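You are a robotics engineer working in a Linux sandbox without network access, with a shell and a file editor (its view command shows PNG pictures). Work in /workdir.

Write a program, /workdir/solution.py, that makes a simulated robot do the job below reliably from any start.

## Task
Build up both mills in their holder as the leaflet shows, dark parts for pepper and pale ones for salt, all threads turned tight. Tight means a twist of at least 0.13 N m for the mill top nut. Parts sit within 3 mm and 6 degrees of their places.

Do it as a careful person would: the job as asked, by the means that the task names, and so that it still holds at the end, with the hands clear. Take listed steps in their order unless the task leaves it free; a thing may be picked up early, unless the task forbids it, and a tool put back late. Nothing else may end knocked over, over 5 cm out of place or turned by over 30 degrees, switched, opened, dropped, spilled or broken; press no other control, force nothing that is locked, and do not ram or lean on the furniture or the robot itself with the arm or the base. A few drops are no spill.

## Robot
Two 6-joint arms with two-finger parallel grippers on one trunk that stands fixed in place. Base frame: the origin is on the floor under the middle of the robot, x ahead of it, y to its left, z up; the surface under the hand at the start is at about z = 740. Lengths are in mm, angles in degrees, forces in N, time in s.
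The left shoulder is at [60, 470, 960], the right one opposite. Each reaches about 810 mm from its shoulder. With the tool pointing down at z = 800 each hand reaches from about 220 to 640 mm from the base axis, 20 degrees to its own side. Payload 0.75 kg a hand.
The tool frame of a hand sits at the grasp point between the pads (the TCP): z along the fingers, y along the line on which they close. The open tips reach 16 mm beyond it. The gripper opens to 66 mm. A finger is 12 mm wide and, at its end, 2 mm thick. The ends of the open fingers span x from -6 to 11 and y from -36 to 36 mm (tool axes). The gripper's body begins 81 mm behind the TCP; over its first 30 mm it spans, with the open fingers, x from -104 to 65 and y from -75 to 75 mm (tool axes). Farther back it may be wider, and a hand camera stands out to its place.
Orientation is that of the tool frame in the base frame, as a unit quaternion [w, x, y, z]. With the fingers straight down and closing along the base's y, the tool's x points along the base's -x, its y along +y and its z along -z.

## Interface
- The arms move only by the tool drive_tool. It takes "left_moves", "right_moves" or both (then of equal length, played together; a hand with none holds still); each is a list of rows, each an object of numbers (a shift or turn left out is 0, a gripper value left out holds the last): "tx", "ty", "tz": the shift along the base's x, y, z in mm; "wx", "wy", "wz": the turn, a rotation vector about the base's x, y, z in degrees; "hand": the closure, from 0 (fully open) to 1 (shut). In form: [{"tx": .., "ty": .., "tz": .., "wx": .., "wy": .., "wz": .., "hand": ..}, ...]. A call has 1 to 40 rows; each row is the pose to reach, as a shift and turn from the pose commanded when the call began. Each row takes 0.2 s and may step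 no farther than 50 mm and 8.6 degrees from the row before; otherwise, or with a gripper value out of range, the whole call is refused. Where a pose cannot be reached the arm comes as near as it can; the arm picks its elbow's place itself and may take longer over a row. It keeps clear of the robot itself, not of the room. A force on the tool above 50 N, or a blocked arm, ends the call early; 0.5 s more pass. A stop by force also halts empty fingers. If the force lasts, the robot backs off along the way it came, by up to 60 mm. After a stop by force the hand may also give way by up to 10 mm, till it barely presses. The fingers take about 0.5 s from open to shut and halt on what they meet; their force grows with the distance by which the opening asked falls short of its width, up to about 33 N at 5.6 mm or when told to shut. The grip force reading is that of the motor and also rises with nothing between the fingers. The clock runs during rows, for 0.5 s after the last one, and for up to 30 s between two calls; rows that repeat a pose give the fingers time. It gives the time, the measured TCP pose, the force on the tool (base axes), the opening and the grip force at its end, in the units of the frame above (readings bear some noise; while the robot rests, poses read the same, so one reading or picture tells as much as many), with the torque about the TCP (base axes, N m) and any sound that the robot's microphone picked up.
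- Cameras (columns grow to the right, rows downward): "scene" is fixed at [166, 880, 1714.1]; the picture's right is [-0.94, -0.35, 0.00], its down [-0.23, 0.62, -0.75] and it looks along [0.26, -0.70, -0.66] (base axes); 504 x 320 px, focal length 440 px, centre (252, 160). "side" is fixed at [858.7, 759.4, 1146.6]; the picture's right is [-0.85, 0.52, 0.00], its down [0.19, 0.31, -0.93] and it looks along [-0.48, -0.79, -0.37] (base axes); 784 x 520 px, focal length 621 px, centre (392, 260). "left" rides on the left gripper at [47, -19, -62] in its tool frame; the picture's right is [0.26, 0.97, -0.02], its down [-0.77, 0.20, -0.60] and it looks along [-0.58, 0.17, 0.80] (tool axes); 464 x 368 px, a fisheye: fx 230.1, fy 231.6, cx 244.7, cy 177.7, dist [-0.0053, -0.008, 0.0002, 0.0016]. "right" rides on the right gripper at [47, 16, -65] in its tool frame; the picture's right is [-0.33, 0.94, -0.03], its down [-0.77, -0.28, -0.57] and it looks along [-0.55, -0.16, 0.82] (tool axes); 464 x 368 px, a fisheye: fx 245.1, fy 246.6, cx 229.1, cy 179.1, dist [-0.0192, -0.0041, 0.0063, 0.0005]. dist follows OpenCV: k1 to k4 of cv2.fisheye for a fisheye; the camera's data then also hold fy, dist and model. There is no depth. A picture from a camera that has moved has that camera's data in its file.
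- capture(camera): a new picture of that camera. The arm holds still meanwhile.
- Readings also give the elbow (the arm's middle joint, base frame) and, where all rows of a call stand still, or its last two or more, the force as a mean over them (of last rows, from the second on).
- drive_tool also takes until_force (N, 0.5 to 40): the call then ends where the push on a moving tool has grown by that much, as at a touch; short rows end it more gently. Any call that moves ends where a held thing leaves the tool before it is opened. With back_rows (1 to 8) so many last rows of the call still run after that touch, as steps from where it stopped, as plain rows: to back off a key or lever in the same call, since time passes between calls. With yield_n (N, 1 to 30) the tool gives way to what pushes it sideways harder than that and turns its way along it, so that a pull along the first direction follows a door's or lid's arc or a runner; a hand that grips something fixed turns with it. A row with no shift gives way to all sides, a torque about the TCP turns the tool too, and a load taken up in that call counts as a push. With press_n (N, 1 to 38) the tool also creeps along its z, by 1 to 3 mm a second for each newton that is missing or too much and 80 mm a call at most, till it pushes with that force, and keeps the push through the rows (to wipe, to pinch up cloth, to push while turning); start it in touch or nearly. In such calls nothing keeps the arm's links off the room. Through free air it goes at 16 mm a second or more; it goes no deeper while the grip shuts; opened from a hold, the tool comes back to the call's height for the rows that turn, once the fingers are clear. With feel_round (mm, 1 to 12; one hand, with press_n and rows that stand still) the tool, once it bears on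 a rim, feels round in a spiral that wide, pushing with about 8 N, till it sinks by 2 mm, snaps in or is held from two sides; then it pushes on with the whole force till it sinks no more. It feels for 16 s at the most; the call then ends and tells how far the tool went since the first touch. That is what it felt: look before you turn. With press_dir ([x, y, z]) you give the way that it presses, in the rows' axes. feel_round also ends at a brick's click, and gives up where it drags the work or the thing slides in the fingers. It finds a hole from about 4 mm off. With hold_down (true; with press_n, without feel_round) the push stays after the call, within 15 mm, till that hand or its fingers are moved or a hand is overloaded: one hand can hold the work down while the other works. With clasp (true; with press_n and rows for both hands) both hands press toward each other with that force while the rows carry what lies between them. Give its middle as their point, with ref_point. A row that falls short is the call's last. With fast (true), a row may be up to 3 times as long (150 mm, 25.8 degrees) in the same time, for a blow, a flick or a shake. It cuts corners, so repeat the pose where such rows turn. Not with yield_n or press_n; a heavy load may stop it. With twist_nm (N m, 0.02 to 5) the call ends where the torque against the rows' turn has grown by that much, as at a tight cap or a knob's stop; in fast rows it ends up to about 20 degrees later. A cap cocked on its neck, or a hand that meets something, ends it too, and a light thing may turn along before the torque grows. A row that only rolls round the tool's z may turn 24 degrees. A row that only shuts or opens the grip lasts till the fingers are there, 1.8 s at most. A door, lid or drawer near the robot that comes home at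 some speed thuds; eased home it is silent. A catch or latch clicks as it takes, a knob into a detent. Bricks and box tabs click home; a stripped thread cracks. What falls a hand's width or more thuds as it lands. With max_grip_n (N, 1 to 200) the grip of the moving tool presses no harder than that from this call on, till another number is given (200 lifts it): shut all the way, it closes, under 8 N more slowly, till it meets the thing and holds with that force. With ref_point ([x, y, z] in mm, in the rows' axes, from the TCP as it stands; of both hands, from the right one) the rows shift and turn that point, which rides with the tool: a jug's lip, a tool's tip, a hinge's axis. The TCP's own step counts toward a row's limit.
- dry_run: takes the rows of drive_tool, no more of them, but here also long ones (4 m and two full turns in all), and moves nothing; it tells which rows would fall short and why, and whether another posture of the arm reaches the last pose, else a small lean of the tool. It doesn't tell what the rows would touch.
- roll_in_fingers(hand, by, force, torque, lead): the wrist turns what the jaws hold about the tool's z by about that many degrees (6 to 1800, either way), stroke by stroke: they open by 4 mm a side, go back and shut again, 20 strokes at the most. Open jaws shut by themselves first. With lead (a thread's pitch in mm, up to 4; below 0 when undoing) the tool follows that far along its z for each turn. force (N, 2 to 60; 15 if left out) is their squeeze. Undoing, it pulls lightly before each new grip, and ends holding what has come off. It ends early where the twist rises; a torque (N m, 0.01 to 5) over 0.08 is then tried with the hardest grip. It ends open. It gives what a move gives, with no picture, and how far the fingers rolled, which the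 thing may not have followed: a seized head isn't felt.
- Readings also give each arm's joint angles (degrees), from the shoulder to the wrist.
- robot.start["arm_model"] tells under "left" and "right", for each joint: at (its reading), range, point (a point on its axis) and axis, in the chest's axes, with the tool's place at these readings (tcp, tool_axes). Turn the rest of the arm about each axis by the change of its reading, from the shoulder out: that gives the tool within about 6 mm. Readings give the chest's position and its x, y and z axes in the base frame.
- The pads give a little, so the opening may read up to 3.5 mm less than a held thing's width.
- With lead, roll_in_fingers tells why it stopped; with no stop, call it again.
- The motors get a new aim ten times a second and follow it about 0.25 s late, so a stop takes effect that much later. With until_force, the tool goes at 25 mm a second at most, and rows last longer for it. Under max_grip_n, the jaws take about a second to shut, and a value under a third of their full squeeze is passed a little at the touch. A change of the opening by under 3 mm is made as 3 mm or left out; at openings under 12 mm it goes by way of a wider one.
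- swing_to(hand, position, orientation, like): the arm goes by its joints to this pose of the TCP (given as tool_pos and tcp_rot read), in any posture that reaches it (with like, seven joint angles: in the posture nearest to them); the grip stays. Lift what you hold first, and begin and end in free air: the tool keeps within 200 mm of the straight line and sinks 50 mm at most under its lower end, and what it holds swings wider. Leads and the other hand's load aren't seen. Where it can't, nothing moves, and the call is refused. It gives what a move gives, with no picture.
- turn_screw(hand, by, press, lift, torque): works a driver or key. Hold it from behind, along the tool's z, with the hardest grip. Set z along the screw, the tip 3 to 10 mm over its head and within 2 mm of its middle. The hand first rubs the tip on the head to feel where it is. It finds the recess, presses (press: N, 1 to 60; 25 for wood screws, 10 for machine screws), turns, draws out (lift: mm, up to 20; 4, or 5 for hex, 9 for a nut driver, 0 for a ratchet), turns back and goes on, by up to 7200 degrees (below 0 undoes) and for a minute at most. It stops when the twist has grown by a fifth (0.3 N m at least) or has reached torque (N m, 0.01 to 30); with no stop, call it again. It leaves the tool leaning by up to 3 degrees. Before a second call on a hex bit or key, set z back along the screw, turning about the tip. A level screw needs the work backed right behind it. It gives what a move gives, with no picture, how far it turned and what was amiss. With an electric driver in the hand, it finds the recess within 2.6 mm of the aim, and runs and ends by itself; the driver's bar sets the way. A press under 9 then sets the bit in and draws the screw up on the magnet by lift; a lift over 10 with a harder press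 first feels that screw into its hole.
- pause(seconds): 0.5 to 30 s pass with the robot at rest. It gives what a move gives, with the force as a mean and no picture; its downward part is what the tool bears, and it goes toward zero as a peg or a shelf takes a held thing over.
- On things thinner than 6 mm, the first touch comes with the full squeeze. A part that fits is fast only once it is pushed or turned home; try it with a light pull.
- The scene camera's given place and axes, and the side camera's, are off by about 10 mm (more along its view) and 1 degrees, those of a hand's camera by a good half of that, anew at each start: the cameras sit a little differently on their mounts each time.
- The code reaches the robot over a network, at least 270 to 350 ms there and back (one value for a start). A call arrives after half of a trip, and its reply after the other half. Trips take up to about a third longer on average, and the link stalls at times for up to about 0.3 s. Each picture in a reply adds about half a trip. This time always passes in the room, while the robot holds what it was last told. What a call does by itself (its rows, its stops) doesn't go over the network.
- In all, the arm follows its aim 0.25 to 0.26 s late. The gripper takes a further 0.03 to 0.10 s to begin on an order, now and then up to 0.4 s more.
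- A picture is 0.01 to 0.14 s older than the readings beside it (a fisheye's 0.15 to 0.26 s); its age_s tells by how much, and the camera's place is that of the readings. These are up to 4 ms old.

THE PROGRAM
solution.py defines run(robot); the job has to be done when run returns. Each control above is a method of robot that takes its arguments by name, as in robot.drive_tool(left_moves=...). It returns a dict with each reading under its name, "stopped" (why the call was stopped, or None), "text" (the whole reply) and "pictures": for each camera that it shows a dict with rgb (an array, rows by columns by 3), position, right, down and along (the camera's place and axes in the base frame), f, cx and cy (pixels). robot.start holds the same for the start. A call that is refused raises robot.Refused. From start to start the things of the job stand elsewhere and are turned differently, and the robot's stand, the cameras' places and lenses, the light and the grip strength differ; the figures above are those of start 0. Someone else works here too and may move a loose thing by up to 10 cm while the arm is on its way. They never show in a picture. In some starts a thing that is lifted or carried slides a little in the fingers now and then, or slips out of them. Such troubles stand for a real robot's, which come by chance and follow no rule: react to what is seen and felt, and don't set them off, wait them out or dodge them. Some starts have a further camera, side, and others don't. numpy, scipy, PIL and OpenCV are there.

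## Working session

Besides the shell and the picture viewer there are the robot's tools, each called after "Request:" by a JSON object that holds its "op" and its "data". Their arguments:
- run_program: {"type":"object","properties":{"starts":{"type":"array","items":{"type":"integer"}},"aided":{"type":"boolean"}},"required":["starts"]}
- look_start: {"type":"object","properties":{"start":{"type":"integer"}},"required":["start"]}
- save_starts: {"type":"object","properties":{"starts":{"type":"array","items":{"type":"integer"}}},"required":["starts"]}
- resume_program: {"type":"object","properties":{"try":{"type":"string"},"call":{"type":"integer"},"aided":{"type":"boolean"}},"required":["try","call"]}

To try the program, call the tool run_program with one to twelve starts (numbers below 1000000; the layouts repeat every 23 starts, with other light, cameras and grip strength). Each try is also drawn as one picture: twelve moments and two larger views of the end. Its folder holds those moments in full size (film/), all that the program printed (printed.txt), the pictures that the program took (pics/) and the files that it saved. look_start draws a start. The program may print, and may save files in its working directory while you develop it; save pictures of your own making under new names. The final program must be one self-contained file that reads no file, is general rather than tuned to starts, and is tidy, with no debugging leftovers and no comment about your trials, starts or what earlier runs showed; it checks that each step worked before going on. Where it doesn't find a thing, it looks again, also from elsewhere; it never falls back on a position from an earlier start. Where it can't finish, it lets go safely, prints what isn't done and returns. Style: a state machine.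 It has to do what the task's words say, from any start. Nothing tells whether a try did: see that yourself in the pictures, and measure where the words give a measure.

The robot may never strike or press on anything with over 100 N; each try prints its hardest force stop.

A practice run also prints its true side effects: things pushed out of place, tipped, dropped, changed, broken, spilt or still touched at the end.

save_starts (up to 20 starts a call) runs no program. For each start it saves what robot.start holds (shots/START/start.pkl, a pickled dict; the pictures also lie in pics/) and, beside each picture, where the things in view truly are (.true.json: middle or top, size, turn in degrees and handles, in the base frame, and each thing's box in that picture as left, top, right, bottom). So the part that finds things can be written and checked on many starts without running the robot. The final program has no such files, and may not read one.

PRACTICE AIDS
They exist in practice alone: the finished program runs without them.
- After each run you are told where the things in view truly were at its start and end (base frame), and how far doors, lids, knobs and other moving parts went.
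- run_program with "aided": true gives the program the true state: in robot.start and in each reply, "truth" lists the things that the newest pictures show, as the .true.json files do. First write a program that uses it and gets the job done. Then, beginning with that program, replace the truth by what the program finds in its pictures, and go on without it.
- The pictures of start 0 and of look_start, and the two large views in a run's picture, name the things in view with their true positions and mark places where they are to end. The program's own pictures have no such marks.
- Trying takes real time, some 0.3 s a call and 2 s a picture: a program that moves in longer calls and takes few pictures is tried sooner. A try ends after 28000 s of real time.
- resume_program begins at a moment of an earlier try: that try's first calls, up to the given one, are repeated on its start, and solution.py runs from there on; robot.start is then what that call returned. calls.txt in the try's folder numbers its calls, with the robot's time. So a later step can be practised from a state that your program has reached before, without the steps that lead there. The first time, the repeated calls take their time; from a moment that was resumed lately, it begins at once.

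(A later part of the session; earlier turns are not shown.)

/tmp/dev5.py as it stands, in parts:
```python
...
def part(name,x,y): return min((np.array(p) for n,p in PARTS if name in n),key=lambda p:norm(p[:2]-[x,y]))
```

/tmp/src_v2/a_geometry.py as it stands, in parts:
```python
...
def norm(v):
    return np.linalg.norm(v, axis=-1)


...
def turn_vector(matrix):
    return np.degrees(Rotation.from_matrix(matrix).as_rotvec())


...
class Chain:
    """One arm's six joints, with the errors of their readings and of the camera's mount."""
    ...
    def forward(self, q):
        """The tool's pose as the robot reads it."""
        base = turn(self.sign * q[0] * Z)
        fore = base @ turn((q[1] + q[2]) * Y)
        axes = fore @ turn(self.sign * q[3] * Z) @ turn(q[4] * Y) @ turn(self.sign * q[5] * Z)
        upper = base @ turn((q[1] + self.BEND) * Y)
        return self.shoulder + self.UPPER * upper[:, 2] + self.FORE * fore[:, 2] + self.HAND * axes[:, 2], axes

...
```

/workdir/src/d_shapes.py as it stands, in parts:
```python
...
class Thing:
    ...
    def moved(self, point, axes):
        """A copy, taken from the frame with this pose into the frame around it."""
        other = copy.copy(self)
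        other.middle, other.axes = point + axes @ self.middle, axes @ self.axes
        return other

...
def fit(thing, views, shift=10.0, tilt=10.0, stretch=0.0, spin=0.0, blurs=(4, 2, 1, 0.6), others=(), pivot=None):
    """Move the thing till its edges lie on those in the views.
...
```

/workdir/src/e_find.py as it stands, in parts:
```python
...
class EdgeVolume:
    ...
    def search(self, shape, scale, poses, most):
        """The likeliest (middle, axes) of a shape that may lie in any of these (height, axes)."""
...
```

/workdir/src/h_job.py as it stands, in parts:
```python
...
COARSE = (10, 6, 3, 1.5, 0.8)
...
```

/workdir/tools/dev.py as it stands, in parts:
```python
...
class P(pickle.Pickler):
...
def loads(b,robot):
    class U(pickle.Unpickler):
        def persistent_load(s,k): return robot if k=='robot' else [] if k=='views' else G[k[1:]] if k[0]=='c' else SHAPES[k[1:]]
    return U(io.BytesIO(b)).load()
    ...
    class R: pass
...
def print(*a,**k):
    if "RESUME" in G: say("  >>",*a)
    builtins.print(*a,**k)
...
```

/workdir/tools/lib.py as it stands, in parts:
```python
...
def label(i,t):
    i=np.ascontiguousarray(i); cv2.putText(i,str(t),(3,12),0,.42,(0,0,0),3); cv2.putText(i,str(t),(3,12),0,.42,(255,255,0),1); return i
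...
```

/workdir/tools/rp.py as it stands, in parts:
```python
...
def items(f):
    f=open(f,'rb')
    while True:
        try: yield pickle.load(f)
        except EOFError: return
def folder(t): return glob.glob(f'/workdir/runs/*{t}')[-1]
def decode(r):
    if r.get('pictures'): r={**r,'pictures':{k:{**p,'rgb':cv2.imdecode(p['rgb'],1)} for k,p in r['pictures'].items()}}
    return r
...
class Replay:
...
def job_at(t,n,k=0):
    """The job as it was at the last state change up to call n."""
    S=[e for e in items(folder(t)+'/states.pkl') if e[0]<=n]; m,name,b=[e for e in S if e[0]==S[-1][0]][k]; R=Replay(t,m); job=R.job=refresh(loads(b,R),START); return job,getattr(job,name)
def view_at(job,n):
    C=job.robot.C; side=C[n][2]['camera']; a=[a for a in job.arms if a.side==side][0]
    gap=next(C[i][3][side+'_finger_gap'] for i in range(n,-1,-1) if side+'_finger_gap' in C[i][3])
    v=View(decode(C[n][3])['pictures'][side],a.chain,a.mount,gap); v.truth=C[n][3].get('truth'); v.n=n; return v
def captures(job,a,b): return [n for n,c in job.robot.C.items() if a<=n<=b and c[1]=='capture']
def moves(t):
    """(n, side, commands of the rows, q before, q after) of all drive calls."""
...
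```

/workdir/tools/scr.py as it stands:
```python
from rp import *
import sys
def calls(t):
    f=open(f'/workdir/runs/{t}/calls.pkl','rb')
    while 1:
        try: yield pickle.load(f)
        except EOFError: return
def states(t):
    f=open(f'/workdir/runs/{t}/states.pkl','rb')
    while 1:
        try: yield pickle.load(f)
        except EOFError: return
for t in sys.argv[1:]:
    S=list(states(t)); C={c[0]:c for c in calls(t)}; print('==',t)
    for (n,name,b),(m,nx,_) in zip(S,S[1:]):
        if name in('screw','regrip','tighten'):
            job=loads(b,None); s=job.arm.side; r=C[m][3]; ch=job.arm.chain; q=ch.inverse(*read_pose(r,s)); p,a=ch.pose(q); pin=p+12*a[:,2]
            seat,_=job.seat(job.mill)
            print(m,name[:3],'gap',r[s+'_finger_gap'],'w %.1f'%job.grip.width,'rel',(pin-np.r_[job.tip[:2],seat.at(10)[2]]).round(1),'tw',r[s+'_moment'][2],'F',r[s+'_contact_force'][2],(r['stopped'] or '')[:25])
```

```bash
cd /workdir && cat > tools/t_spring.py <<'EOF'
from rp import *
def cases():
    for d in sorted(glob.glob('/workdir/runs/03[0-9]_*')):
        t=d.split('/')[-1]
        if not os.path.exists(d+'/states.pkl'): continue
        try: S=list(items(d+'/states.pkl')); R=Replay(t)
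        except Exception: continue
        for (n,name,b),(m,_,_) in zip(S,S[1:]):
            if name in('pick','lift','aim'):
                job=loads(b,R)
                if job.part.kind==KIND:
                    V=[view_at(job,k) for k in captures(job,n+1,m)]
                    if V: yield t,n,name,job,V
import os
KIND='spring'
def tru(V,th):
    T=[x for x in V[-1].truth if KIND in x['name']]
    return min(T,key=lambda x:norm(x['centre']-th.middle)) if T else None
if __name__=='__main__':
  for t,n,name,job,V in cases():
    if name!='pick': continue
    p=job.part; T=tru(V,p); o=[]
    for dz in(-9,-4.5,0,4.5,9):
        f=fit(p.moved(dz*p.axis,np.eye(3)),V,(3,3,2),4,blurs=COARSE); o.append((f.margin,f))
    b=max(o,key=lambda e:e[0])[1]
    print(t,n,'floor %.1f'%(b.floor-job.table),'tf',T['centre']-b.middle,' | '.join('%.2f %.1f'%(m,norm(f.middle-b.middle)) for m,f in o))
EOF
cd tools; OMP_NUM_THREADS=1 python3 t_spring.py
```

```text
030_start0 249 floor -2.4 tf [107.7 224.7   8.9] 0.09 7.7 | 0.15 1.5 | 0.17 0.0 | 0.16 0.8 | 0.13 9.3
030_start0 328 floor -1.8 tf [-1.8  0.8  2.9] 0.20 8.0 | 0.21 4.4 | 0.31 0.0 | 0.29 1.3 | 0.21 7.3
030_start1 263 floor 7.3 tf [ 2.8  2.3 -0.2] 0.14 8.1 | 0.22 2.2 | 0.25 0.6 | 0.27 0.0 | 0.14 8.0
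030_start1 309 floor 9.0 tf [ 6.5  1.7 -1.6] 0.18 8.5 | 0.25 3.2 | 0.31 1.2 | 0.32 0.0 | 0.14 9.5
030_start2 243 floor 6.4 tf [ 1.7 -1.4  1.1] 0.10 6.0 | 0.20 1.7 | 0.21 0.0 | 0.19 1.6 | 0.12 13.9
030_start2 290 floor 7.3 tf [2.8 1.  0.1] 0.18 6.4 | 0.19 5.2 | 0.23 1.1 | 0.23 0.0 | 0.13 8.5
030_start3 342 floor 1.8 tf [-7.5  2.5 -0.5] 0.11 8.2 | 0.21 2.9 | 0.22 1.3 | 0.25 0.0 | 0.17 5.2
030_start3 390 floor 7.4 tf [2.8 6.4 1.7] 0.11 8.8 | 0.22 1.1 | 0.23 0.0 | 0.20 1.0 | 0.09 9.5
031_start6 248 floor 6.6 tf [-0.4 -0.2  1.5] 0.17 9.3 | 0.27 1.5 | 0.29 0.0 | 0.28 1.4 | 0.15 10.0
031_start6 290 floor 6.1 tf [ 1.2 -0.8  1.7] 0.19 7.0 | 0.18 1.7 | 0.26 0.0 | 0.24 1.8 | 0.16 9.3
032_start10 253 floor 7.6 tf [-0.6 -0.8 -0.3] 0.18 10.3 | 0.18 4.4 | 0.26 1.0 | 0.27 0.0 | 0.18 4.0
032_start10 300 floor 6.9 tf [ 0.1 -4.7  0.4] 0.21 2.3 | 0.29 0.0 | 0.29 0.8 | 0.29 1.5 | 0.11 9.4
032_start13 255 floor 6.5 tf [-1.8  3.9 -0.9] 0.18 5.9 | 0.25 0.9 | 0.27 0.0 | 0.14 8.3 | 0.14 11.1
032_start13 305 floor 1.6 tf [2.2 6.4 4.1] 0.14 11.6 | 0.13 7.8 | 0.29 1.1 | 0.31 0.0 | 0.29 1.3
032_start17 446 floor 9.0 tf [-5.5 -3.3 -2.1] 0.12 8.6 | 0.15 3.9 | 0.17 1.9 | 0.20 0.0 | 0.10 5.8
032_start17 492 floor 7.6 tf [-6.4 -1.6 -0.6] 0.12 11.8 | 0.16 3.5 | 0.26 0.0 | 0.26 0.6 | 0.15 5.8
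032_start23 252 floor -1.7 tf [-3.6  0.7  2.4] 0.15 7.4 | 0.23 1.9 | 0.24 0.0 | 0.23 2.2 | 0.16 8.2
032_start23 306 floor -0.6 tf [-0.3  0.4  1. ] 0.16 9.3 | 0.20 6.6 | 0.29 0.8 | 0.32 0.0 | 0.30 1.0
032_start7 333 floor 5.2 tf [4.7 4.6 1.4] 0.19 3.5 | 0.29 0.0 | 0.27 0.6 | 0.15 6.4 | 0.09 14.6
032_start7 380 floor 7.1 tf [ 2.8  3.4 -0.4] 0.09 9.3 | 0.13 4.1 | 0.20 0.0 | 0.20 1.1 | 0.10 5.9
032_start8 251 floor 4.1 tf [-0.6  7.7  4.3] 0.12 6.0 | 0.17 0.0 | 0.17 2.1 | 0.15 6.2 | 0.08 12.5
032_start8 322 floor 8.1 tf [-2.6  3.   0.4] 0.09 11.5 | 0.11 5.2 | 0.18 0.6 | 0.19 0.0 | 0.09 5.7
032_start9 253 floor 8.1 tf [ 4.1 -3.4  1.5] 0.18 8.0 | 0.32 1.9 | 0.31 0.4 | 0.34 0.0 | 0.15 7.5
032_start9 301 floor 8.1 tf [ 2.  -6.4  1.3] 0.07 15.3 | 0.07 11.2 | 0.08 7.6 | 0.19 0.0 | 0.17 1.3
032_start9 384 floor -12.8 tf [4.9 1.7 6.4] 0.14 0.0 | 0.08 5.5 | 0.06 10.8 | 0.05 16.9 | 0.04 20.0
032_start9 465 floor -0.2 tf [ 3.1 -2.7  1.6] 0.13 8.1 | 0.28 0.0 | 0.26 0.4 | 0.19 2.7 | 0.19 6.8
```

```bash
cd /workdir && grep -n "pick 12" runs/032_start8/dev.txt; cd tools; OMP_NUM_THREADS=1 python3 scr.py 032_start8 | tail -12; cd ..; tools/lg 032_start8 1020 1130 'adv|feel|held' | cut -c1-190 | grep -v "screw\|regrip" | head -40; echo; tools/lg 032_start7 900 945 | cut -c1-250
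```

```text
359:849 1647s pick 12 left salt nut None [539.2 344.8 751.3] pitch 0 h 10 
980 scr gap 23.1 w 24.0 rel [-1.   0.7  0.9] tw 0.05 F 0.2 
985 reg gap 22.4 w 24.0 rel [-0.2  0.9  0.6] tw -0.03 F 8.2 
986 scr gap 22.4 w 24.0 rel [-0.5  1.2  0.8] tw -0.01 F -0.5 
991 reg gap 22.8 w 24.0 rel [-0.4  1.5 -0.3] tw 0.03 F 2.8 
994 scr gap 22.0 w 24.0 rel [-1.3  0.  -1. ] tw 0.04 F 0.5 
999 reg gap 22.8 w 24.0 rel [-1.   1.  -1.2] tw -0.01 F 2.5 
1002 scr gap 22.8 w 24.0 rel [-0.8  1.1 -1.6] tw 0.01 F -0.1 
1007 reg gap 22.8 w 24.0 rel [-0.1  1.1 -2. ] tw -0.03 F 2.0 
1010 scr gap 22.8 w 24.0 rel [ 1.   1.7 -1.6] tw 0.07 F 0.1 
1015 reg gap 22.0 w 24.0 rel [-0.5  0.7 -2.2] tw 0.02 F 0.7 
1016 scr gap 21.7 w 24.0 rel [ 3.7  2.6 -2.1] tw 0.02 F 0.7 stopped in row 4 (left ha
1024 tig gap 36.4 w 24.0 rel [ 2.2 -1.8 52.3] tw 0.0 F -5.6 
1024 check 12
1029 mill head [279.6 41.8 889.] mv [4. 9.5 0.6] tilt 1.0 m 0.25 tf [-2.6 0.2 -4.] tilt 0
1029 check nut [280.5 41.2 914.8] mv [0.8 -0.1 -0.5] tilt 0.9 m 0.30 tf [-2.5 -0.2 -2.8] tilt 0
1029 holder holder [317.6 2.9 744.8] mv [70. 11. -0.1] tilt 0.0 m 0.13 tf [-72.6 -3.9 14.2] tilt 0 dyaw -28
 >> check: the holder isn't where it should be
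1029 recover 13
1029 start 13
1033 survey 13
1095 survey shaft [206. -37. 836.2] mv [-0.7 0.3 -0.2] tilt 0.9 m 0.11 tf [-2. 1. -0.2] tilt 0 dyaw -13
1095 survey body [207.4 -38.3 818.6] mv [1.6 -0.3 1.1] tilt 2.1 m 0.12 tf [-3.4 1.3 -1.6] tilt 0
1095 survey head [205.8 -36.1 889.1] mv [0.1 1.1 3.3] tilt 2.2 m 0.25 tf [-2.8 0.1 -4.1] tilt 0
1095 survey shaft [278.4 39.2 837.3] mv [-0.4 -0.5 0.6] tilt 0.7 m 0.07 tf [-0.4 1.8 -1.3] tilt 0 dyaw -19
1095 survey body [279.9 38.4 816.6] mv [0.8 -1.1 -1.5] tilt 0.8 m 0.11 tf [-2.9 2.6 0.4] tilt 0
1095 survey head [278.5 38.8 890.3] mv [-0.9 1.4 4.1] tilt 1.6 m 0.19 tf [-1.5 3.2 -5.3] tilt 0
1095 choose 13
 loose nut(728,49)L121:0.64 holder 0.26
1095 fetch 13
 >> fetch: no way to slide the holder
1095 recover 13
1095 start 13
1099 survey 13
1161 survey shaft [206. -36.8 836.7] mv [-0.5 0.2 0.2] tilt 0.7 m 0.13 tf [-2. 0.8 -0.7] tilt 0 dyaw -13
1161 survey body [206.2 -38.2 818.7] mv [0.6 -0.5 1.1] tilt 2.8 m 0.12 tf [-2.2 1.2 -1.7] tilt 0
1161 survey head [206.4 -35.9 890.1] mv [0.9 1. 4.2] tilt 1.1 m 0.23 tf [-3.4 -0.1 -5.1] tilt 0
1161 survey shaft [278.3 39.2 837.6] mv [-0.4 -0.6 0.8] tilt 0.8 m 0.07 tf [-0.3 1.8 -1.6] tilt 0 dyaw -19
1161 survey body [279.7 38.3 816.5] mv [0.7 -1.3 -1.6] tilt 0.7 m 0.11 tf [-2.7 2.7 0.5] tilt 0
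1161 survey head [278.3 38.9 890.2] mv [-1. 1.4 3.8] tilt 2.2 m 0.16 tf [-1.3 3.1 -5.2] tilt 0

933 screw 13
934 regrip 13
 adv 939 True (-1.2 0.1 10.7) (-0.1 0.4 0.0) (-0.1 0.4 -0.1)
 >> regrip: the nut isn't in the fingers
940 recover 13
942 check 13
947 mill head [375.5 -32.6 877.6] mv [2.3 -1.4 -0.3] tilt 0.2 m 0.06 tf [-101.5 21.6 -1.6] tilt 0
947 check nut [373.6 -30.6 903.9] mv [0.5 0.5 0.1] tilt 0.2 m -0.01 tf [-99.6 19.6 -0.9] tilt 0
 >> check: the nut isn't on its mill
```

```bash
cd /workdir && grep -n "pick 13" runs/032_start7/dev.txt; awk '/pick 13/{f=1} f' runs/032_start7/dev.txt | head -24 | cut -c1-250;  cd tools; OMP_NUM_THREADS=1 python3 scr.py 032_start8 | head -22; cd ..; tools/py <<'EOF'
ims=[]
job,_=job_at('032_start7',880)
for n in captures(job,895,950)[-8:]:
    im=decode(job.robot.C[n][3])['pictures'][job.robot.C[n][2]['camera']]['rgb']; ims.append(label(im.copy(),f'{n}'))
ims=(ims+ims)[:8]
cv2.imwrite('/workdir/view/a.png',np.vstack([np.hstack(ims[:4]),np.hstack(ims[4:8])])[...,::-1])
job,_=job_at('032_start8',880)
for n in captures(job,849,1030):
    T=job.robot.C[n][3]['truth']; print(n,[(t['centre'],t['yaw']) for t in T if 'holder' in t['name']],end='; ')
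EOF
```

```text
380:842 1731s pick 13 right salt nut None [ 690.6 -411.7  747.9] pitch -30 h 10 aside
392:867 1774s pick 13 right salt nut None [ 465.1 -467.7  747.8] pitch 0 h 10 
842 1731s pick 13 right salt nut None [ 690.6 -411.7  747.9] pitch -30 h 10 aside
   fit 849 pick nut [ 690.6 -411.8  746.9] moved [-0.  -0.1 -1. ] tilt 0.7 m 0.40 true-fit [4.4 4.8 1.1] tilt 0
   fit 849 pick nut [ 690.6 -411.8  747.6] moved [-0.1  0.   0.8] tilt 175.0 m 0.21 true-fit [4.4 4.8 0.4] tilt 0
   adv 854 True (-9.0 -7.8 20.3) (-4.8 -3.4 12.8) (-1.9 -2.8 7.0) (-1.8 -0.6 1.6) (0.2 0.2 0.2)
855 1751s lift 13
   fit 857 measure_held nut [ 2.9  0.6 10.6] moved [ 0.3  0.6 -0.7] tilt 1.0 m 0.39 true-fit [ 4.5  4.7 -0.6] tilt 0
   fit 857 measure_held nut [ 3.   0.6 10.4] moved [ 0.3  0.6 -0.9] tilt 2.4 m 0.39 true-fit [ 4.6  4.7 -0.8] tilt 0
857 1754s put_aside 13 gap 22.4
   fit 860 measure_held nut [ 2.9  0.6 10.7] moved [ 0.3  0.6 -0.6] tilt 0.4 m 0.32 true-fit [4.7 3.  0.8] tilt 0
   fit 860 measure_held nut [ 2.9  0.6 10.5] moved [ 0.3  0.6 -0.8] tilt 1.9 m 0.33 true-fit [4.7 3.1 0.6] tilt 0
   adv 865 True (4.8 0.4 5.0) (3.2 0.4 2.1) (1.3 0.2 -0.4) (0.2 0.3 -0.9)
867 1774s choose 13
867 1774s pick 13 right salt nut None [ 465.1 -467.7  747.8] pitch 0 h 10 
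   fit 872 pick nut [ 464.9 -467.3  747.8] moved [-0.2  0.4 -0. ] tilt 2.7 m 0.34 true-fit [5.1 2.3 0.2] tilt 0
   fit 872 pick nut [ 465.4 -467.6  748.5] moved [ 0.5 -0.4  0.8] tilt 173.3 m 0.18 true-fit [ 4.6  2.6 -0.5] tilt 0
   adv 877 True (-0.1 0.8 21.1) (0.5 0.9 14.1) (0.6 0.1 7.5) (-0.1 0.1 3.5) (0.2 0.1 0.1)
878 1783s lift 13
   fit 880 measure_held nut [ 0.1  0.5 12.4] moved [-0.2  0.5  0.2] tilt 2.1 m 0.53 true-fit [ 5.3  2.9 -0.1] tilt 1
   fit 880 measure_held nut [ 0.   0.6 12.5] moved [-0.2  0.6  0.3] tilt 2.1 m 0.53 true-fit [ 5.2  2.9 -0. ] tilt 1
880 1786s aim 13 gap 22.4
   fit 885 measure_held nut [ 0.5  0.7 11.9] moved [ 0.2  0.7 -0.3] tilt 0.6 m 0.51 true-fit [2.1 2.4 0.2] tilt 2
   fit 885 measure_held nut [ 0.6  0.7 11.7] moved [ 0.3  0.7 -0.4] tilt 0.9 m 0.52 true-fit [2.  2.3 0.1] tilt 2
   fit 885 measure_mill head [373.2 -31.2 877.9] moved [ 0.8 -0.9  0.4] tilt 0.2 m 0.26 true-fit [ 2.8  2.2 -1.9] tilt 0
   fit 885 measure_rod shaft [372.6 -31.4 829.6] moved [-0.  -0.6 -0. ] tilt 0.4 m 0.25 true-fit [ 2.4  2.4 -1.6] tilt 0 dyaw 1
== 032_start8
962 scr gap 22.8 w 24.0 rel [ 3.  -1.   3.2] tw -0.01 F 7.1 
967 reg gap 23.1 w 24.0 rel [0.2 0.7 2.8] tw -0.01 F -0.2 
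968 scr gap 23.1 w 24.0 rel [-0.4 -2.   4. ] tw 0.01 F 0.2 
973 reg gap 22.8 w 24.0 rel [-0.6 -0.   3. ] tw 0.0 F -0.3 
974 scr gap 22.8 w 24.0 rel [-0.5 -0.6  2.2] tw -0.01 F 0.4 
979 reg gap 23.1 w 24.0 rel [-1.1  0.9  0.1] tw 0.01 F -0.5 
980 scr gap 23.1 w 24.0 rel [-1.   0.7  0.9] tw 0.05 F 0.2 
985 reg gap 22.4 w 24.0 rel [-0.2  0.9  0.6] tw -0.03 F 8.2 
986 scr gap 22.4 w 24.0 rel [-0.5  1.2  0.8] tw -0.01 F -0.5 
991 reg gap 22.8 w 24.0 rel [-0.4  1.5 -0.3] tw 0.03 F 2.8 
994 scr gap 22.0 w 24.0 rel [-1.3  0.  -1. ] tw 0.04 F 0.5 
999 reg gap 22.8 w 24.0 rel [-1.   1.  -1.2] tw -0.01 F 2.5 
1002 scr gap 22.8 w 24.0 rel [-0.8  1.1 -1.6] tw 0.01 F -0.1 
1007 reg gap 22.8 w 24.0 rel [-0.1  1.1 -2. ] tw -0.03 F 2.0 
1010 scr gap 22.8 w 24.0 rel [ 1.   1.7 -1.6] tw 0.07 F 0.1 
1015 reg gap 22.0 w 24.0 rel [-0.5  0.7 -2.2] tw 0.02 F 0.7 
1016 scr gap 21.7 w 24.0 rel [ 3.7  2.6 -2.1] tw 0.02 F 0.7 stopped in row 4 (left ha
1024 tig gap 36.4 w 24.0 rel [ 2.2 -1.8 52.3] tw 0.0 F -5.6 
849 [([305.0, -11.0, 759.0], 121.0)]; 854 [([305.0, -11.0, 759.0], 121.0)]; 856 [([305.0, -11.0, 759.0], 121.0)]; 864 [([305.0, -11.0, 759.0], 121.0)]; 867 [([305.0, -11.0, 759.0], 121.0)]; 869 [([305.0, -11.0, 759.0], 121.0)]; 885 [([308.0, -11.0, 759.0], 120.0)]; 887 [([308.0, -11.0, 759.0], 120.0)]; 903 [([307.0, -10.0, 759.0], 120.0)]; 905 [([307.0, -10.0, 759.0], 120.0)]; 921 [([307.0, -10.0, 759.0], 120.0)]; 923 [([307.0, -10.0, 759.0], 120.0)]; 939 [([307.0, -10.0, 759.0], 120.0)]; 941 [([307.0, -10.0, 759.0], 120.0)]; 958 [([307.0, -10.0, 759.0], 120.0)]; 960 [([307.0, -10.0, 759.0], 120.0)]; 1027 [([245.0, -1.0, 759.0], 47.0)]; 1029 [([245.0, -1.0, 759.0], 47.0)]; 
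```

View /workdir/view/a.png

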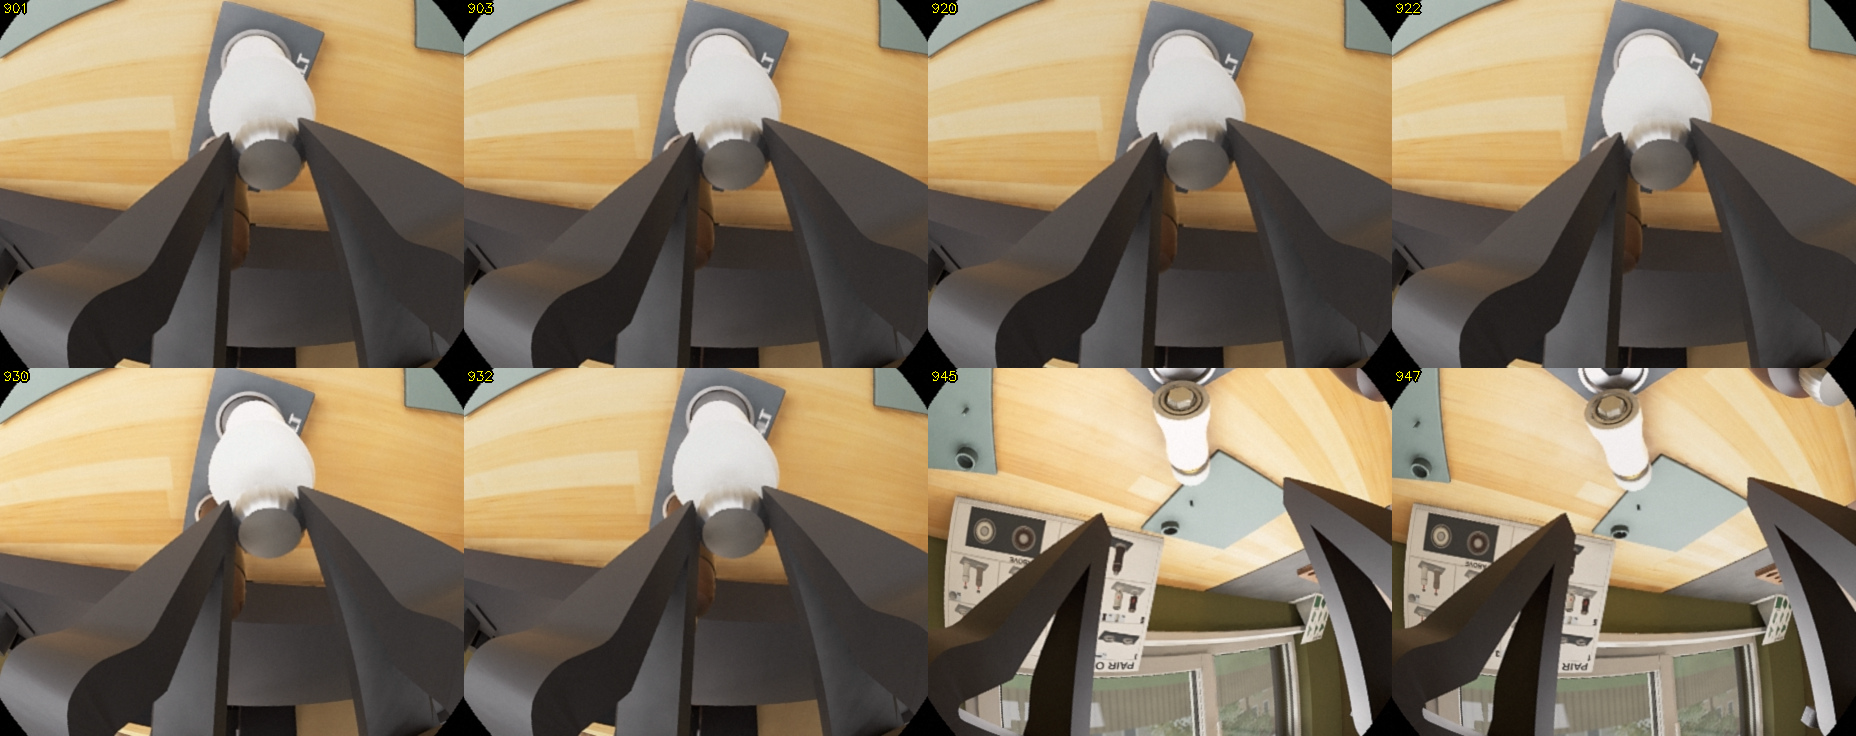

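```bash
cd /workdir && tools/lg 032_start7 885 932 | cut -c1-260 | tail -24;  tools/lg 032_start8 849 960 | cut -c1-260 | tail -36; grep -c "caught False" runs/032*/dev.txt;  grep -c "caught True" runs/032*/dev.txt
```

```text
885 thread 13
 adv 896 True (1.6 0.8 10.1) (0.8 0.2 5.8) (0.1 -0.8 4.6) (0.1 -0.8 4.6) (-0.5 -0.8 2.0) (-0.2 0.4 -1.8) (-0.1 0.7 -2.1) (-0.0 0.8 -2.1) (-0.3 0.7 -6.2) (0.2 1.0 -6.2)
 adv 899 True (0.8 0.3 -0.9) (0.9 0.3 -0.8) (0.9 0.4 -0.7)
901 nut_has_caught head [373.9 -30.5 877.9] mv [0.8 0.7 0.] tilt 0.2 m 0.18 tf [1.1 2.5 -1.9] tilt 0
903 nut_has_caught head [373.5 -30.3 877.9] mv [0.4 0.9 0.] tilt 0.2 m 0.19 tf [1.5 2.3 -1.9] tilt 0
 caught False
 adv 915 True (-1.0 0.6 11.2) (-0.5 -0.6 4.6) (-0.7 -0.6 3.7) (0.2 -0.2 3.6) (0.1 -0.3 1.6) (0.1 -0.3 1.6) (0.9 0.7 -0.2) (0.5 0.1 -5.1) (0.6 0.3 -5.3) (0.7 0.8 -6.4)
 adv 918 True (0.6 0.9 2.8) (1.3 0.8 -0.3) (0.6 0.6 -0.8)
920 nut_has_caught head [375.1 -30.7 877.9] mv [1.9 0.5 0.] tilt 0.2 m 0.21 tf [0.9 2.7 -1.9] tilt 0
922 nut_has_caught head [375. -30.3 877.9] mv [1.9 0.9 0.] tilt 0.2 m 0.23 tf [1. 2.3 -1.9] tilt 0
 caught False
 adv 926 False (2.2 1.1 11.3) (-0.1 -0.1 11.4)
 adv 928 False (-0.0 0.3 -0.7) (-0.1 0.8 -3.9)
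930 nut_has_caught head [373.8 -34.1 877.9] mv [0.6 -2.9 0.] tilt 0.2 m 0.08 tf [2.2 3.1 10.1] tilt 1
932 nut_has_caught head [368. -29.2 877.9] mv [-5.1 2. -0.] tilt 0.2 m 0.08 tf [2. 3.2 10.1] tilt 1
 caught True
849 choose 12
849 pick 12 left salt nut None [539.2 344.8 751.3] pitch 0 h 10 
856 pick nut [539.9 344.5 752.2] mv [0.8 -0.3 0.9] tilt 1.9 m 0.39 tf [-4.9 3.5 1.8] tilt 0
 adv 861 True (0.4 -0.9 25.0) (0.5 -0.4 15.0) (-1.3 -0.2 7.4) (-1.9 -0.1 2.6) (-0.5 -0.4 -1.3)
862 lift 12
864 held nut [-0.3 0.8 11.2] mv [0.5 0.8 0.5] tilt 0.3 m 0.40 tf [-4.9 4.5 2.9] tilt 0
864 aim 12 gap 22.8
869 held nut [0.2 0.9 10.8] mv [1. 0.9 -0.] tilt 0.8 m 0.45 tf [-1.8 0.4 -1.8] tilt 1
869 mill head [275.5 32.2 888.4] mv [0.9 1.9 1.7] tilt 1.0 m 0.26 tf [-1.5 0.8 -3.4] tilt 0
869 rod shaft [274.9 32.7 838.9] mv [-0. -1.8 0.1] tilt 0.5 m 0.22 tf [-0.9 -0.7 -2.9] tilt 0 dyaw 1
869 thread 12
 adv 880 False (0.6 1.4 10.4) (0.1 1.2 7.6) (-0.9 0.1 4.2) (-1.1 -0.3 3.0) (-1.1 -0.1 2.1) (-1.1 -0.7 1.2) (-0.7 -0.4 -1.5) (-0.3 -0.8 -3.3) (0.0 -1.3 -3.6) (0.0 -1.6 -4.0)
 adv 883 True (0.4 -0.7 -1.1) (0.6 -1.0 -0.5) (0.7 -1.1 -0.7)
885 nut_has_caught head [278.3 30.9 888.4] mv [2.7 -1.4 -0.] tilt 1.0 m 0.15 tf [-2.3 1.1 -3.4] tilt 0
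887 nut_has_caught head [278.4 31.2 888.4] mv [2.8 -1. 0.] tilt 1.0 m 0.16 tf [-2.4 0.8 -3.4] tilt 0
 caught False
 adv 898 False (-0.4 1.5 12.0) (-0.3 0.5 7.4) (-0.0 0.0 6.5) (0.3 -0.5 4.7) (0.0 -0.2 1.7) (-0.5 -0.1 0.1) (-0.2 0.0 -1.4) (0.3 -0.9 -1.5) (0.6 -1.7 -1.3)
 adv 901 True (0.1 -0.6 -0.1) (0.2 -0.9 1.0) (0.2 -0.9 1.1)
903 nut_has_caught head [279.8 32.3 888.4] mv [4.2 0.1 -0.] tilt 1.0 m 0.15 tf [-1.8 1.7 -3.4] tilt 0
905 nut_has_caught head [279.9 32.2 888.4] mv [4.4 -0. -0.] tilt 1.0 m 0.22 tf [-1.9 1.8 -3.4] tilt 0
 caught False
 adv 916 False (0.3 0.1 11.6) (0.2 -0.1 8.5) (-0.2 0.6 5.6) (0.2 -0.1 4.8) (0.1 -0.3 1.9) (-0.3 0.0 -1.0) (-0.2 -0.2 -1.3) (0.5 -1.2 -1.4) (1.0 -2.0 -1.7)
 adv 919 True (0.9 -2.6 3.0) (1.4 -2.5 3.2) (0.1 0.5 -0.3)
921 nut_has_caught head [279.8 32.1 888.4] mv [4.3 -0.2 -0.] tilt 1.0 m 0.19 tf [-1.8 0.9 -3.4] tilt 0
923 nut_has_caught head [279.7 31.9 888.4] mv [4.2 -0.3 -0.] tilt 1.0 m 0.20 tf [-1.7 1.1 -3.4] tilt 0
 caught False
 adv 934 False (0.4 0.9 11.0) (0.1 1.4 7.7) (0.5 0.6 5.7) (0.6 0.7 4.2) (0.8 0.2 3.8) (0.4 -0.3 -0.0) (0.1 -0.4 -1.5) (1.0 -1.7 -1.7) (0.6 -1.0 -1.7)
 adv 937 True (0.6 -1.5 0.5) (0.6 -1.7 1.0) (-0.2 -1.1 1.0)
939 nut_has_caught head [279.3 32.1 888.4] mv [3.8 -0.1 0.] tilt 1.0 m 0.16 tf [-1.3 0.9 -3.4] tilt 0
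941 nut_has_caught head [279.8 32. 888.4] mv [4.3 -0.3 -0.] tilt 1.0 m 0.22 tf [-1.8 1. -3.4] tilt 0
 caught False
 adv 953 False (-1.0 1.4 10.3) (0.1 0.9 8.4) (0.4 -0.0 5.9) (0.3 -0.0 4.8) (0.6 -0.2 3.0) (0.5 -0.2 -0.1) (0.2 0.7 -1.9) (0.3 0.1 -4.0) (0.4 -0.5 -4.1) (0.7 -2.0 -4.4)
 adv 956 True (-0.8 -0.6 -1.8) (-0.3 -1.1 0.4) (-0.3 -1.1 0.4)
958 nut_has_caught head [277.7 30.1 888.4] mv [2.1 -2.1 0.] tilt 1.0 m 0.15 tf [-1.7 0.9 -3.4] tilt 0
960 nut_has_caught head [276.9 29.9 888.4] mv [1.4 -2.3 0.] tilt 1.0 m 0.13 tf [-1.9 1.1 -3.4] tilt 0
 caught True
runs/032_start10/dev.txt:0
runs/032_start13/dev.txt:2
runs/032_start17/dev.txt:1
runs/032_start23/dev.txt:0
runs/032_start7/dev.txt:2
runs/032_start8/dev.txt:4
runs/032_start9/dev.txt:0
runs/032_start10/dev.txt:0
runs/032_start13/dev.txt:2
runs/032_start17/dev.txt:2
runs/032_start23/dev.txt:1
runs/032_start7/dev.txt:2
runs/032_start8/dev.txt:1
runs/032_start9/dev.txt:0
```

```bash
cd /workdir && tools/py <<'EOF'
import os
for d in sorted(glob.glob('/workdir/runs/0[23][0-9]_*')):
    t=d.split('/')[-1]
    if not os.path.exists(d+'/dev.txt'): continue
    L=open(d+'/dev.txt').read().split('\n'); on=False; o=[]
    for i,l in enumerate(L):
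        w=l.split()
        if len(w)>3 and w[0].isdigit():
            if on and o: print(t,' '.join(o))
            on=w[2]=='thread' and int(w[3])>=12; o=[]
            if on:
                import re
                tf=[np.array(re.search(r'true-fit \[(.*?)\]',x).group(1).split(),float) for x in L[i-5:i] if 'true-fit' in x and ('held' in x or 'rod' in x)]
                if len(tf)>1: o.append('err %s'%(tf[-1]-tf[-2]))
        elif on and w and w[0]=='adv' and l.count('(')>4: o.append(l[l.rfind('('):])
        elif on and w and w[0]=='caught': o.append(w[1])
EOF
```

```text
025_start5 err [ 0.1 -0.7 -1.6]
029_start5 err [-1.6  0.5 -1.1] (0.0 -0.0 -5.4)
030_start1 err [-0.5  0.4  0.5] (0.2 -0.5 -2.8)
030_start1 err [-0.5  0.1 -0.3] (0.7 1.1 3.7) (1.2 2.6 -1.3) (-0.0 1.7 -3.2)
030_start2 err [-0.7 -0.7  0.5] (-0.1 0.7 -3.3)
030_start2 err [-0.4  1.  -1.6] (0.9 -0.2 -5.6)
030_start3 err [-0.5  1.  -1.6] (0.9 -0.6 -5.4)
030_start3 err [-0.2 -0.1 -0.2] (0.8 -0.7 -3.5)
031_start6 err [1.8 0.8 3.4] (1.3 2.0 3.6) (1.3 0.1 -0.7) (1.1 1.9 -0.4) (1.7 0.9 -0.4) (2.0 1.6 -1.0)
031_start6 err [ 0.6 -2.   1.3] (0.9 -0.8 -2.3) (0.7 -2.2 -2.6)
032_start13 err [-0.1  0.8  0.3] (2.0 0.7 -5.0) False (1.5 1.5 -5.0) True
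032_start13 err [ 0.4 -0.4 -2.1] (1.7 -0.5 -6.4) False (0.8 -0.2 -6.4) True
032_start17 err [ 0.1 -0.3 -0.9] (1.7 -0.3 -4.1) False (1.6 0.7 -4.2) True
032_start17 err [-1.2 -0.1  0.9] (0.1 -1.0 -2.3) True
032_start23 err [ 0.3  1.2 -1.9] (0.5 -0.4 -5.6) True
032_start7 err [-0.4 -0.3  0. ] (1.7 -1.4 -5.7) True
032_start7 err [ 0.4  0.1 -1.7] (0.2 1.0 -6.2) False (0.7 0.8 -6.4) False True
032_start8 err [ 0.9 -1.4 -0.7] (0.0 -1.6 -4.0) False (0.6 -1.7 -1.3) False (1.0 -2.0 -1.7) False (0.6 -1.0 -1.7) False (0.7 -2.0 -4.4) True
```

```bash
cd /workdir && tools/py <<'EOF'
for t in ('032_start8','032_start7','032_start13','032_start17','032_start23'):
    S=list(items(folder(t)+'/states.pkl')); R=Replay(t)
    for (n,name,b),(m,_,_) in zip(S,S[1:]):
        if name=='thread':
            job=loads(b,R)
            if job.part.kind!='nut': continue
            print(t)
            for k in captures(job,n,m):
                T=R.C[k][3]['truth']; o=[]
                for kind in('nut','grinder shaft','head','body','holder'):
                    c=[x for x in T if kind in x['name']]
                    if c:
                        x=min(c,key=lambda x:norm((x['centre']-job.tip)[:2])); o.append(f"{kind[-5:]} {np.int32(x['centre'])} t{x.get('tilt')} y{x['yaw']:.0f}")
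                print(' ',k,*o)
EOF
```

```text
032_start8
  869 nut [245  49 935] t1 y-138 shaft [274  32 836] t0 y1 head [274  33 885] t0 y-57 body [274  32 817] t0 y126 older [305 -11 759] t0 y121
  885 nut [277  31 924] t1 y-138 shaft [277  33 840] t1 y1 head [276  32 885] t0 y-59 body [277  33 817] t0 y125 older [308 -11 759] t0 y120
  887 nut [274  29 924] t1 y-138 shaft [277  33 836] t0 y0 head [276  32 885] t0 y-59 body [277  33 817] t0 y125 older [308 -11 759] t0 y120
  903 nut [276  30 925] t2 y-137 shaft [277  34 836] t0 y0 head [278  34 885] t0 y-60 body [276  34 817] t0 y123 older [307 -10 759] t0 y120
  905 nut [271  27 927] t2 y-138 shaft [277  34 836] t0 y0 head [278  34 885] t0 y-60 body [276  34 817] t0 y123 older [307 -10 759] t0 y120
  921 nut [277  35 924] t1 y-137 shaft [277  33 836] t0 y0 head [278  33 885] t0 y-60 body [276  34 817] t0 y123 older [307 -10 759] t0 y120
  923 nut [270  31 924] t1 y-138 shaft [277  33 836] t0 y0 head [278  33 885] t0 y-60 body [276  34 817] t0 y123 older [307 -10 759] t0 y120
  939 nut [274  32 925] t1 y-137 shaft [277  33 836] t0 y0 head [278  33 885] t0 y-60 body [276  34 817] t0 y123 older [307 -10 759] t0 y120
  941 nut [268  29 925] t1 y-138 shaft [277  33 836] t0 y0 head [278  33 885] t0 y-60 body [276  34 817] t0 y123 older [307 -10 759] t0 y120
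  958 nut [276  30 922] t1 y-138 shaft [277  32 839] t1 y0 head [276  31 885] t0 y-60 body [276  33 817] t0 y123 older [307 -10 759] t0 y120
  960 nut [275  30 922] t1 y-138 shaft [276  31 839] t1 y0 head [275  31 885] t0 y-60 body [276  33 817] t0 y123 older [307 -10 759] t0 y120
032_start7
  760 nut [249  13 924] t2 y-92 shaft [273 -12 828] t0 y-130 head [273 -12 876] t0 y-84 body [273 -12 810] t0 y-62 older [323 -25 753] t0 y-10
  776 nut [276 -12 909] t1 y-93 shaft [275 -12 830] t1 y-131 head [275 -12 877] t0 y-84 body [274 -12 810] t0 y-61 older [323 -25 753] t0 y-10
  778 nut [275 -13 909] t1 y-94 shaft [274 -12 830] t1 y-131 head [274 -12 876] t0 y-84 body [273 -12 810] t0 y-61 older [323 -25 753] t0 y-10
032_start7
  885 nut [367 -60 922] t2 y79 shaft [375 -29 828] t0 y-10 head [376 -29 876] t0 y94 body [375 -29 810] t0 y-7 older [323 -25 753] t0 y-10
  901 nut [376 -28 912] t0 y79 shaft [376 -29 832] t0 y-10 head [375 -28 876] t0 y93 body [375 -29 810] t0 y-7 older [323 -25 753] t0 y-10
  903 nut [375 -27 912] t1 y79 shaft [375 -28 833] t1 y-10 head [375 -28 876] t0 y93 body [375 -29 810] t0 y-7 older [323 -25 753] t0 y-10
  920 nut [377 -28 909] t1 y78 shaft [376 -29 830] t1 y-11 head [376 -28 876] t0 y93 body [375 -29 810] t0 y-8 older [323 -25 753] t0 y-10
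  922 nut [376 -27 908] t1 y78 shaft [376 -28 829] t1 y-11 head [376 -28 876] t0 y93 body [375 -29 810] t0 y-8 older [323 -25 753] t0 y-10
  930 nut [375 -31 923] t2 y77 shaft [375 -33 844] t2 y-12 head [376 -31 888] t1 y93 body [374 -33 821] t1 y-8 older [323 -25 753] t0 y-10
  932 nut [369 -26 923] t1 y78 shaft [369 -28 844] t1 y-11 head [370 -26 888] t1 y94 body [368 -28 821] t1 y-7 older [323 -25 753] t0 y-10
032_start13
  785 nut [366 -57 932] t1 y-50 shaft [372 -24 833] t0 y119 head [371 -25 883] t0 y-142 body [372 -24 814] t0 y-143 older [318 -19 756] t0 y179
  801 nut [375 -24 919] t1 y-50 shaft [373 -24 836] t1 y119 head [374 -24 883] t0 y-142 body [372 -24 814] t0 y-143 older [318 -19 756] t0 y179
  803 nut [374 -23 919] t1 y-50 shaft [373 -24 836] t1 y119 head [374 -24 883] t0 y-142 body [372 -24 814] t0 y-143 older [318 -19 756] t0 y179
  820 nut [377 -23 919] t2 y-50 shaft [374 -24 836] t2 y119 head [375 -23 883] t1 y-143 body [373 -24 814] t1 y-144 older [318 -19 756] t0 y179
  822 nut [376 -22 920] t2 y-50 shaft [374 -23 837] t2 y119 head [375 -23 883] t1 y-143 body [373 -23 814] t1 y-144 older [318 -18 756] t0 y179
032_start13
  898 nut [234  -4 932] t1 y-135 shaft [262 -20 833] t0 y175 head [261 -19 883] t0 y-161 body [262 -20 814] t0 y-52 older [316 -21 756] t0 y175
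  914 nut [264 -22 919] t1 y-135 shaft [263 -21 837] t1 y176 head [263 -22 883] t0 y-160 body [262 -21 814] t0 y-52 older [316 -21 756] t0 y175
  916 nut [263 -22 919] t1 y-135 shaft [262 -21 837] t1 y175 head [263 -22 883] t0 y-160 body [262 -21 814] t0 y-52 older [316 -21 756] t0 y175
  933 nut [263 -23 919] t1 y-135 shaft [262 -22 836] t1 y176 head [263 -22 883] t0 y-159 body [262 -21 814] t0 y-50 older [316 -21 756] t0 y175
  935 nut [262 -23 919] t1 y-135 shaft [262 -22 836] t1 y176 head [262 -22 883] t0 y-159 body [262 -21 814] t0 y-50 older [316 -21 756] t0 y175
032_start17
  848 nut [388 -85 938] t0 y26 shaft [392 -52 839] t0 y-91 head [392 -52 889] t0 y178 body [392 -53 819] t0 y-166 older [343 -30 760] t0 y-30
  864 nut [393 -53 926] t0 y26 shaft [393 -53 841] t0 y-91 head [392 -53 889] t0 y178 body [392 -53 819] t0 y-166 older [343 -30 760] t0 y-30
  866 nut [393 -53 926] t0 y26 shaft [392 -52 841] t0 y-90 head [392 -53 889] t0 y178 body [392 -53 819] t0 y-166 older [343 -30 760] t0 y-30
  883 nut [396 -51 927] t1 y27 shaft [394 -52 842] t1 y-91 head [394 -52 889] t1 y178 body [392 -53 819] t1 y-166 older [343 -30 760] t0 y-30
  885 nut [395 -50 927] t1 y27 shaft [393 -51 842] t1 y-91 head [394 -51 889] t1 y178 body [392 -52 819] t1 y-166 older [343 -30 760] t0 y-30
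032_start17
  962 nut [273  22 938] t0 y151 shaft [298   3 839] t0 y30 head [298   2 889] t0 y91 body [298   3 819] t0 y45 older [343 -30 760] t0 y-30
  977 nut [300   1 927] t1 y150 shaft [299   2 842] t1 y29 head [299   2 889] t0 y91 body [298   3 819] t0 y45 older [343 -30 760] t0 y-30
  979 nut [300   1 927] t1 y150 shaft [299   2 842] t1 y29 head [299   2 889] t0 y91 body [298   3 819] t0 y45 older [343 -30 760] t0 y-30
032_start23
  656 nut [247   7 924] t0 y118 shaft [269 -16 828] t0 y-10 head [269 -16 875] t0 y77 body [269 -16 809] t0 y50 older [321 -22 754] t0 y169
  672 nut [270 -18 910] t0 y118 shaft [270 -17 830] t0 y-10 head [270 -17 875] t0 y77 body [269 -16 809] t0 y50 older [321 -22 754] t0 y169
  674 nut [269 -18 910] t1 y118 shaft [269 -17 830] t1 y-10 head [269 -17 875] t0 y77 body [269 -16 809] t0 y50 older [321 -22 754] t0 y169
```

```bash
cd /workdir && tools/py <<'EOF'
for t in ('032_start8','032_start23','032_start17','032_start13','032_start7','030_start1','030_start2','030_start3'):
    S=list(items(folder(t)+'/states.pkl')); R=Replay(t); print('\n',t,end=' ')
    for (n,name,b),(m,_,_) in zip(S,S[1:]):
        if name in('screw','tighten'):
            job=loads(b,R); print(name[0],*[int(round(100*R.C[k][3][job.arm.side+'_moment'][2])) for k in range(n+1,m+1)],end=' ')
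        if name in('check','aim'):
            job=loads(b,R)
            if job.part.kind=='nut' and 'truth' in R.C[m][3]: print(name,[(*np.int32(x['centre'][:2]).tolist(),x['yaw']) for x in R.C[m][3]['truth'] if 'holder' in x['name']],end='\n   ')
# joint stiffness from the force readings
X_=[];Y_=[]
for t in ('032_start8','032_start23'):
    R=Replay(t)
    for n,side,cs,q0,q1 in moves(t):
        r=R.C[n][3]; ch=Chain(side); p,A=ch.forward(q1)
        if r['stopped']: continue
        J=np.array([np.r_[(ch.forward(q1+e*.01)[0]-p)/1000,np.radians(turn_vector(ch.forward(q1+e*.01)[1]@A.T))]/np.radians(.01) for e in np.eye(6)])
        X_.append(cs[-1]-q1); Y_.append(J@np.r_[r[side+'_contact_force'],r[side+'_moment']])
X_,Y_=np.array(X_),np.array(Y_); np.set_printoptions(precision=2)
for j in range(6):
    o=np.argsort(X_[:,j]); idx=[o[int(f*len(o)):int(f*len(o))+6] for f in(0,.005,.02,.1,.5,.9,.98,.99,.996)]
    print(j,' '.join('%.2f:%.2f'%(np.median(X_[i,j]),np.median(Y_[i,j])) for i in idx))
EOF
```

```text
 032_start8 aim [(305, -11, 121.0)]
   s -1 s 1 s -1 s 5 s -1 s -1 2 4 s 2 6 1 s -1 11 7 s 2 t 12 19 23 23 30 12 5 0 check [(245, -1, 47.0)]
   
 032_start23 aim [(321, -22, 169.0)]
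   s 2 s 3 s 0 s 7 s 5 s 4 2 -1 s 8 1 6 s 16 21 5 check [(308, -43, 133.0)]
   aim [(308, -43, 133.0)]
   aim [(308, -43, 133.0)]
   
 032_start17 aim [(343, -30, -30.0)]
   s 5 s 2 s 2 s 1 s 6 s 0 2 2 s 2 1 3 s 2 2 t 22 29 12 1 4 check [(343, -30, -30.0)]
   aim [(343, -30, -30.0)]
   s 3 s 7 s 0 s 0 s 0 s -1 3 2 s -4 1 1 s 2 1 t 15 21 28 34 20 3 3 check [(343, -30, -30.0)]
   
 032_start13 aim [(318, -19, 179.0)]
   s 4 s 2 s 4 s 5 s 2 s -7 2 3 s 4 t 14 15 21 18 22 26 18 31 20 -3 -2 check [(316, -21, 175.0)]
   aim [(316, -21, 175.0)]
   s 4 s 2 s -1 s 2 s 2 check [(312, -14, 172.0)]
   
 032_start7 aim [(323, -25, -10.0)]
   s 7 s -1 s 1 s 4 s 2 s 18 -2 check [(323, -25, -10.0)]
   s -3 t 10 19 17 18 19 25 29 20 -1 2 check [(323, -25, -10.0)]
   aim [(323, -25, -10.0)]
   s 2 check [(323, -25, -10.0)]
   
 030_start1 aim [(342, -46, -12.0)]
   s 4 s 4 s 5 s 3 s 0 s 3 6 6 s 5 0 1 s 5 0 5 s -3 t 7 22 29 15 2 -3 check [(342, -46, -12.0)]
   aim [(342, -46, -12.0)]
   s 5 s 3 s 2 s 2 s 0 s 7 4 3 s 3 2 5 s 4 8 -4 t 5 25 22 29 18 5 -1 check [(342, -46, -12.0)]
   
 030_start2 aim [(326, 5, 133.0)]
   s 0 s 2 s 0 s 1 s 2 s 4 8 28 s -5 t 11 20 21 28 34 14 -3 4 check [(355, 15, 99.0)]
   aim [(355, 15, 99.0)]
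   s 2 s -4 s 1 s 2 s -3 s 4 9 2 t 3 18 20 26 27 28 32 18 2 -2 check [(338, 15, 80.0)]
   
 030_start3 aim [(313, -18, 49.0)]
   s 4 s 0 s 1 s -1 s -2 s 0 -6 3 s 6 t 20 23 30 21 5 -1 check [(313, -18, 49.0)]
   aim [(313, -18, 49.0)]
   s 2 s 1 s -3 s 2 s -1 s 5 1 6 s 10 t 25 26 31 24 -2 1 check [(313, -18, 49.0)]
   0 -0.45:-0.05 -0.31:0.27 -0.24:0.07 -0.13:-0.05 0.04:0.28 0.22:0.23 0.37:-0.20 0.46:-0.32 0.72:-0.36
1 -2.72:4.45 -2.51:-0.23 -2.32:2.15 -1.89:0.41 -0.47:-1.44 -0.12:-1.39 0.10:-0.32 0.24:0.72 0.40:1.62
2 -2.56:3.83 -2.21:4.64 -1.41:4.52 -0.90:3.03 -0.21:-1.88 0.23:-2.25 0.48:-3.98 0.60:-3.39 0.86:-2.95
3 -0.84:0.04 -0.67:-0.03 -0.56:-0.09 -0.36:0.17 0.03:0.00 0.37:0.07 0.61:0.04 0.70:0.09 1.16:0.17
4 -2.18:-1.48 -0.92:1.92 -0.76:-0.25 -0.51:-1.10 -0.12:0.93 0.24:-1.05 0.52:3.92 0.67:-0.94 0.99:3.54
5 -1.80:0.22 -0.97:0.06 -0.64:0.03 -0.34:-0.02 0.02:-0.01 0.39:0.01 0.62:-0.04 0.71:0.05 0.81:0.00
```

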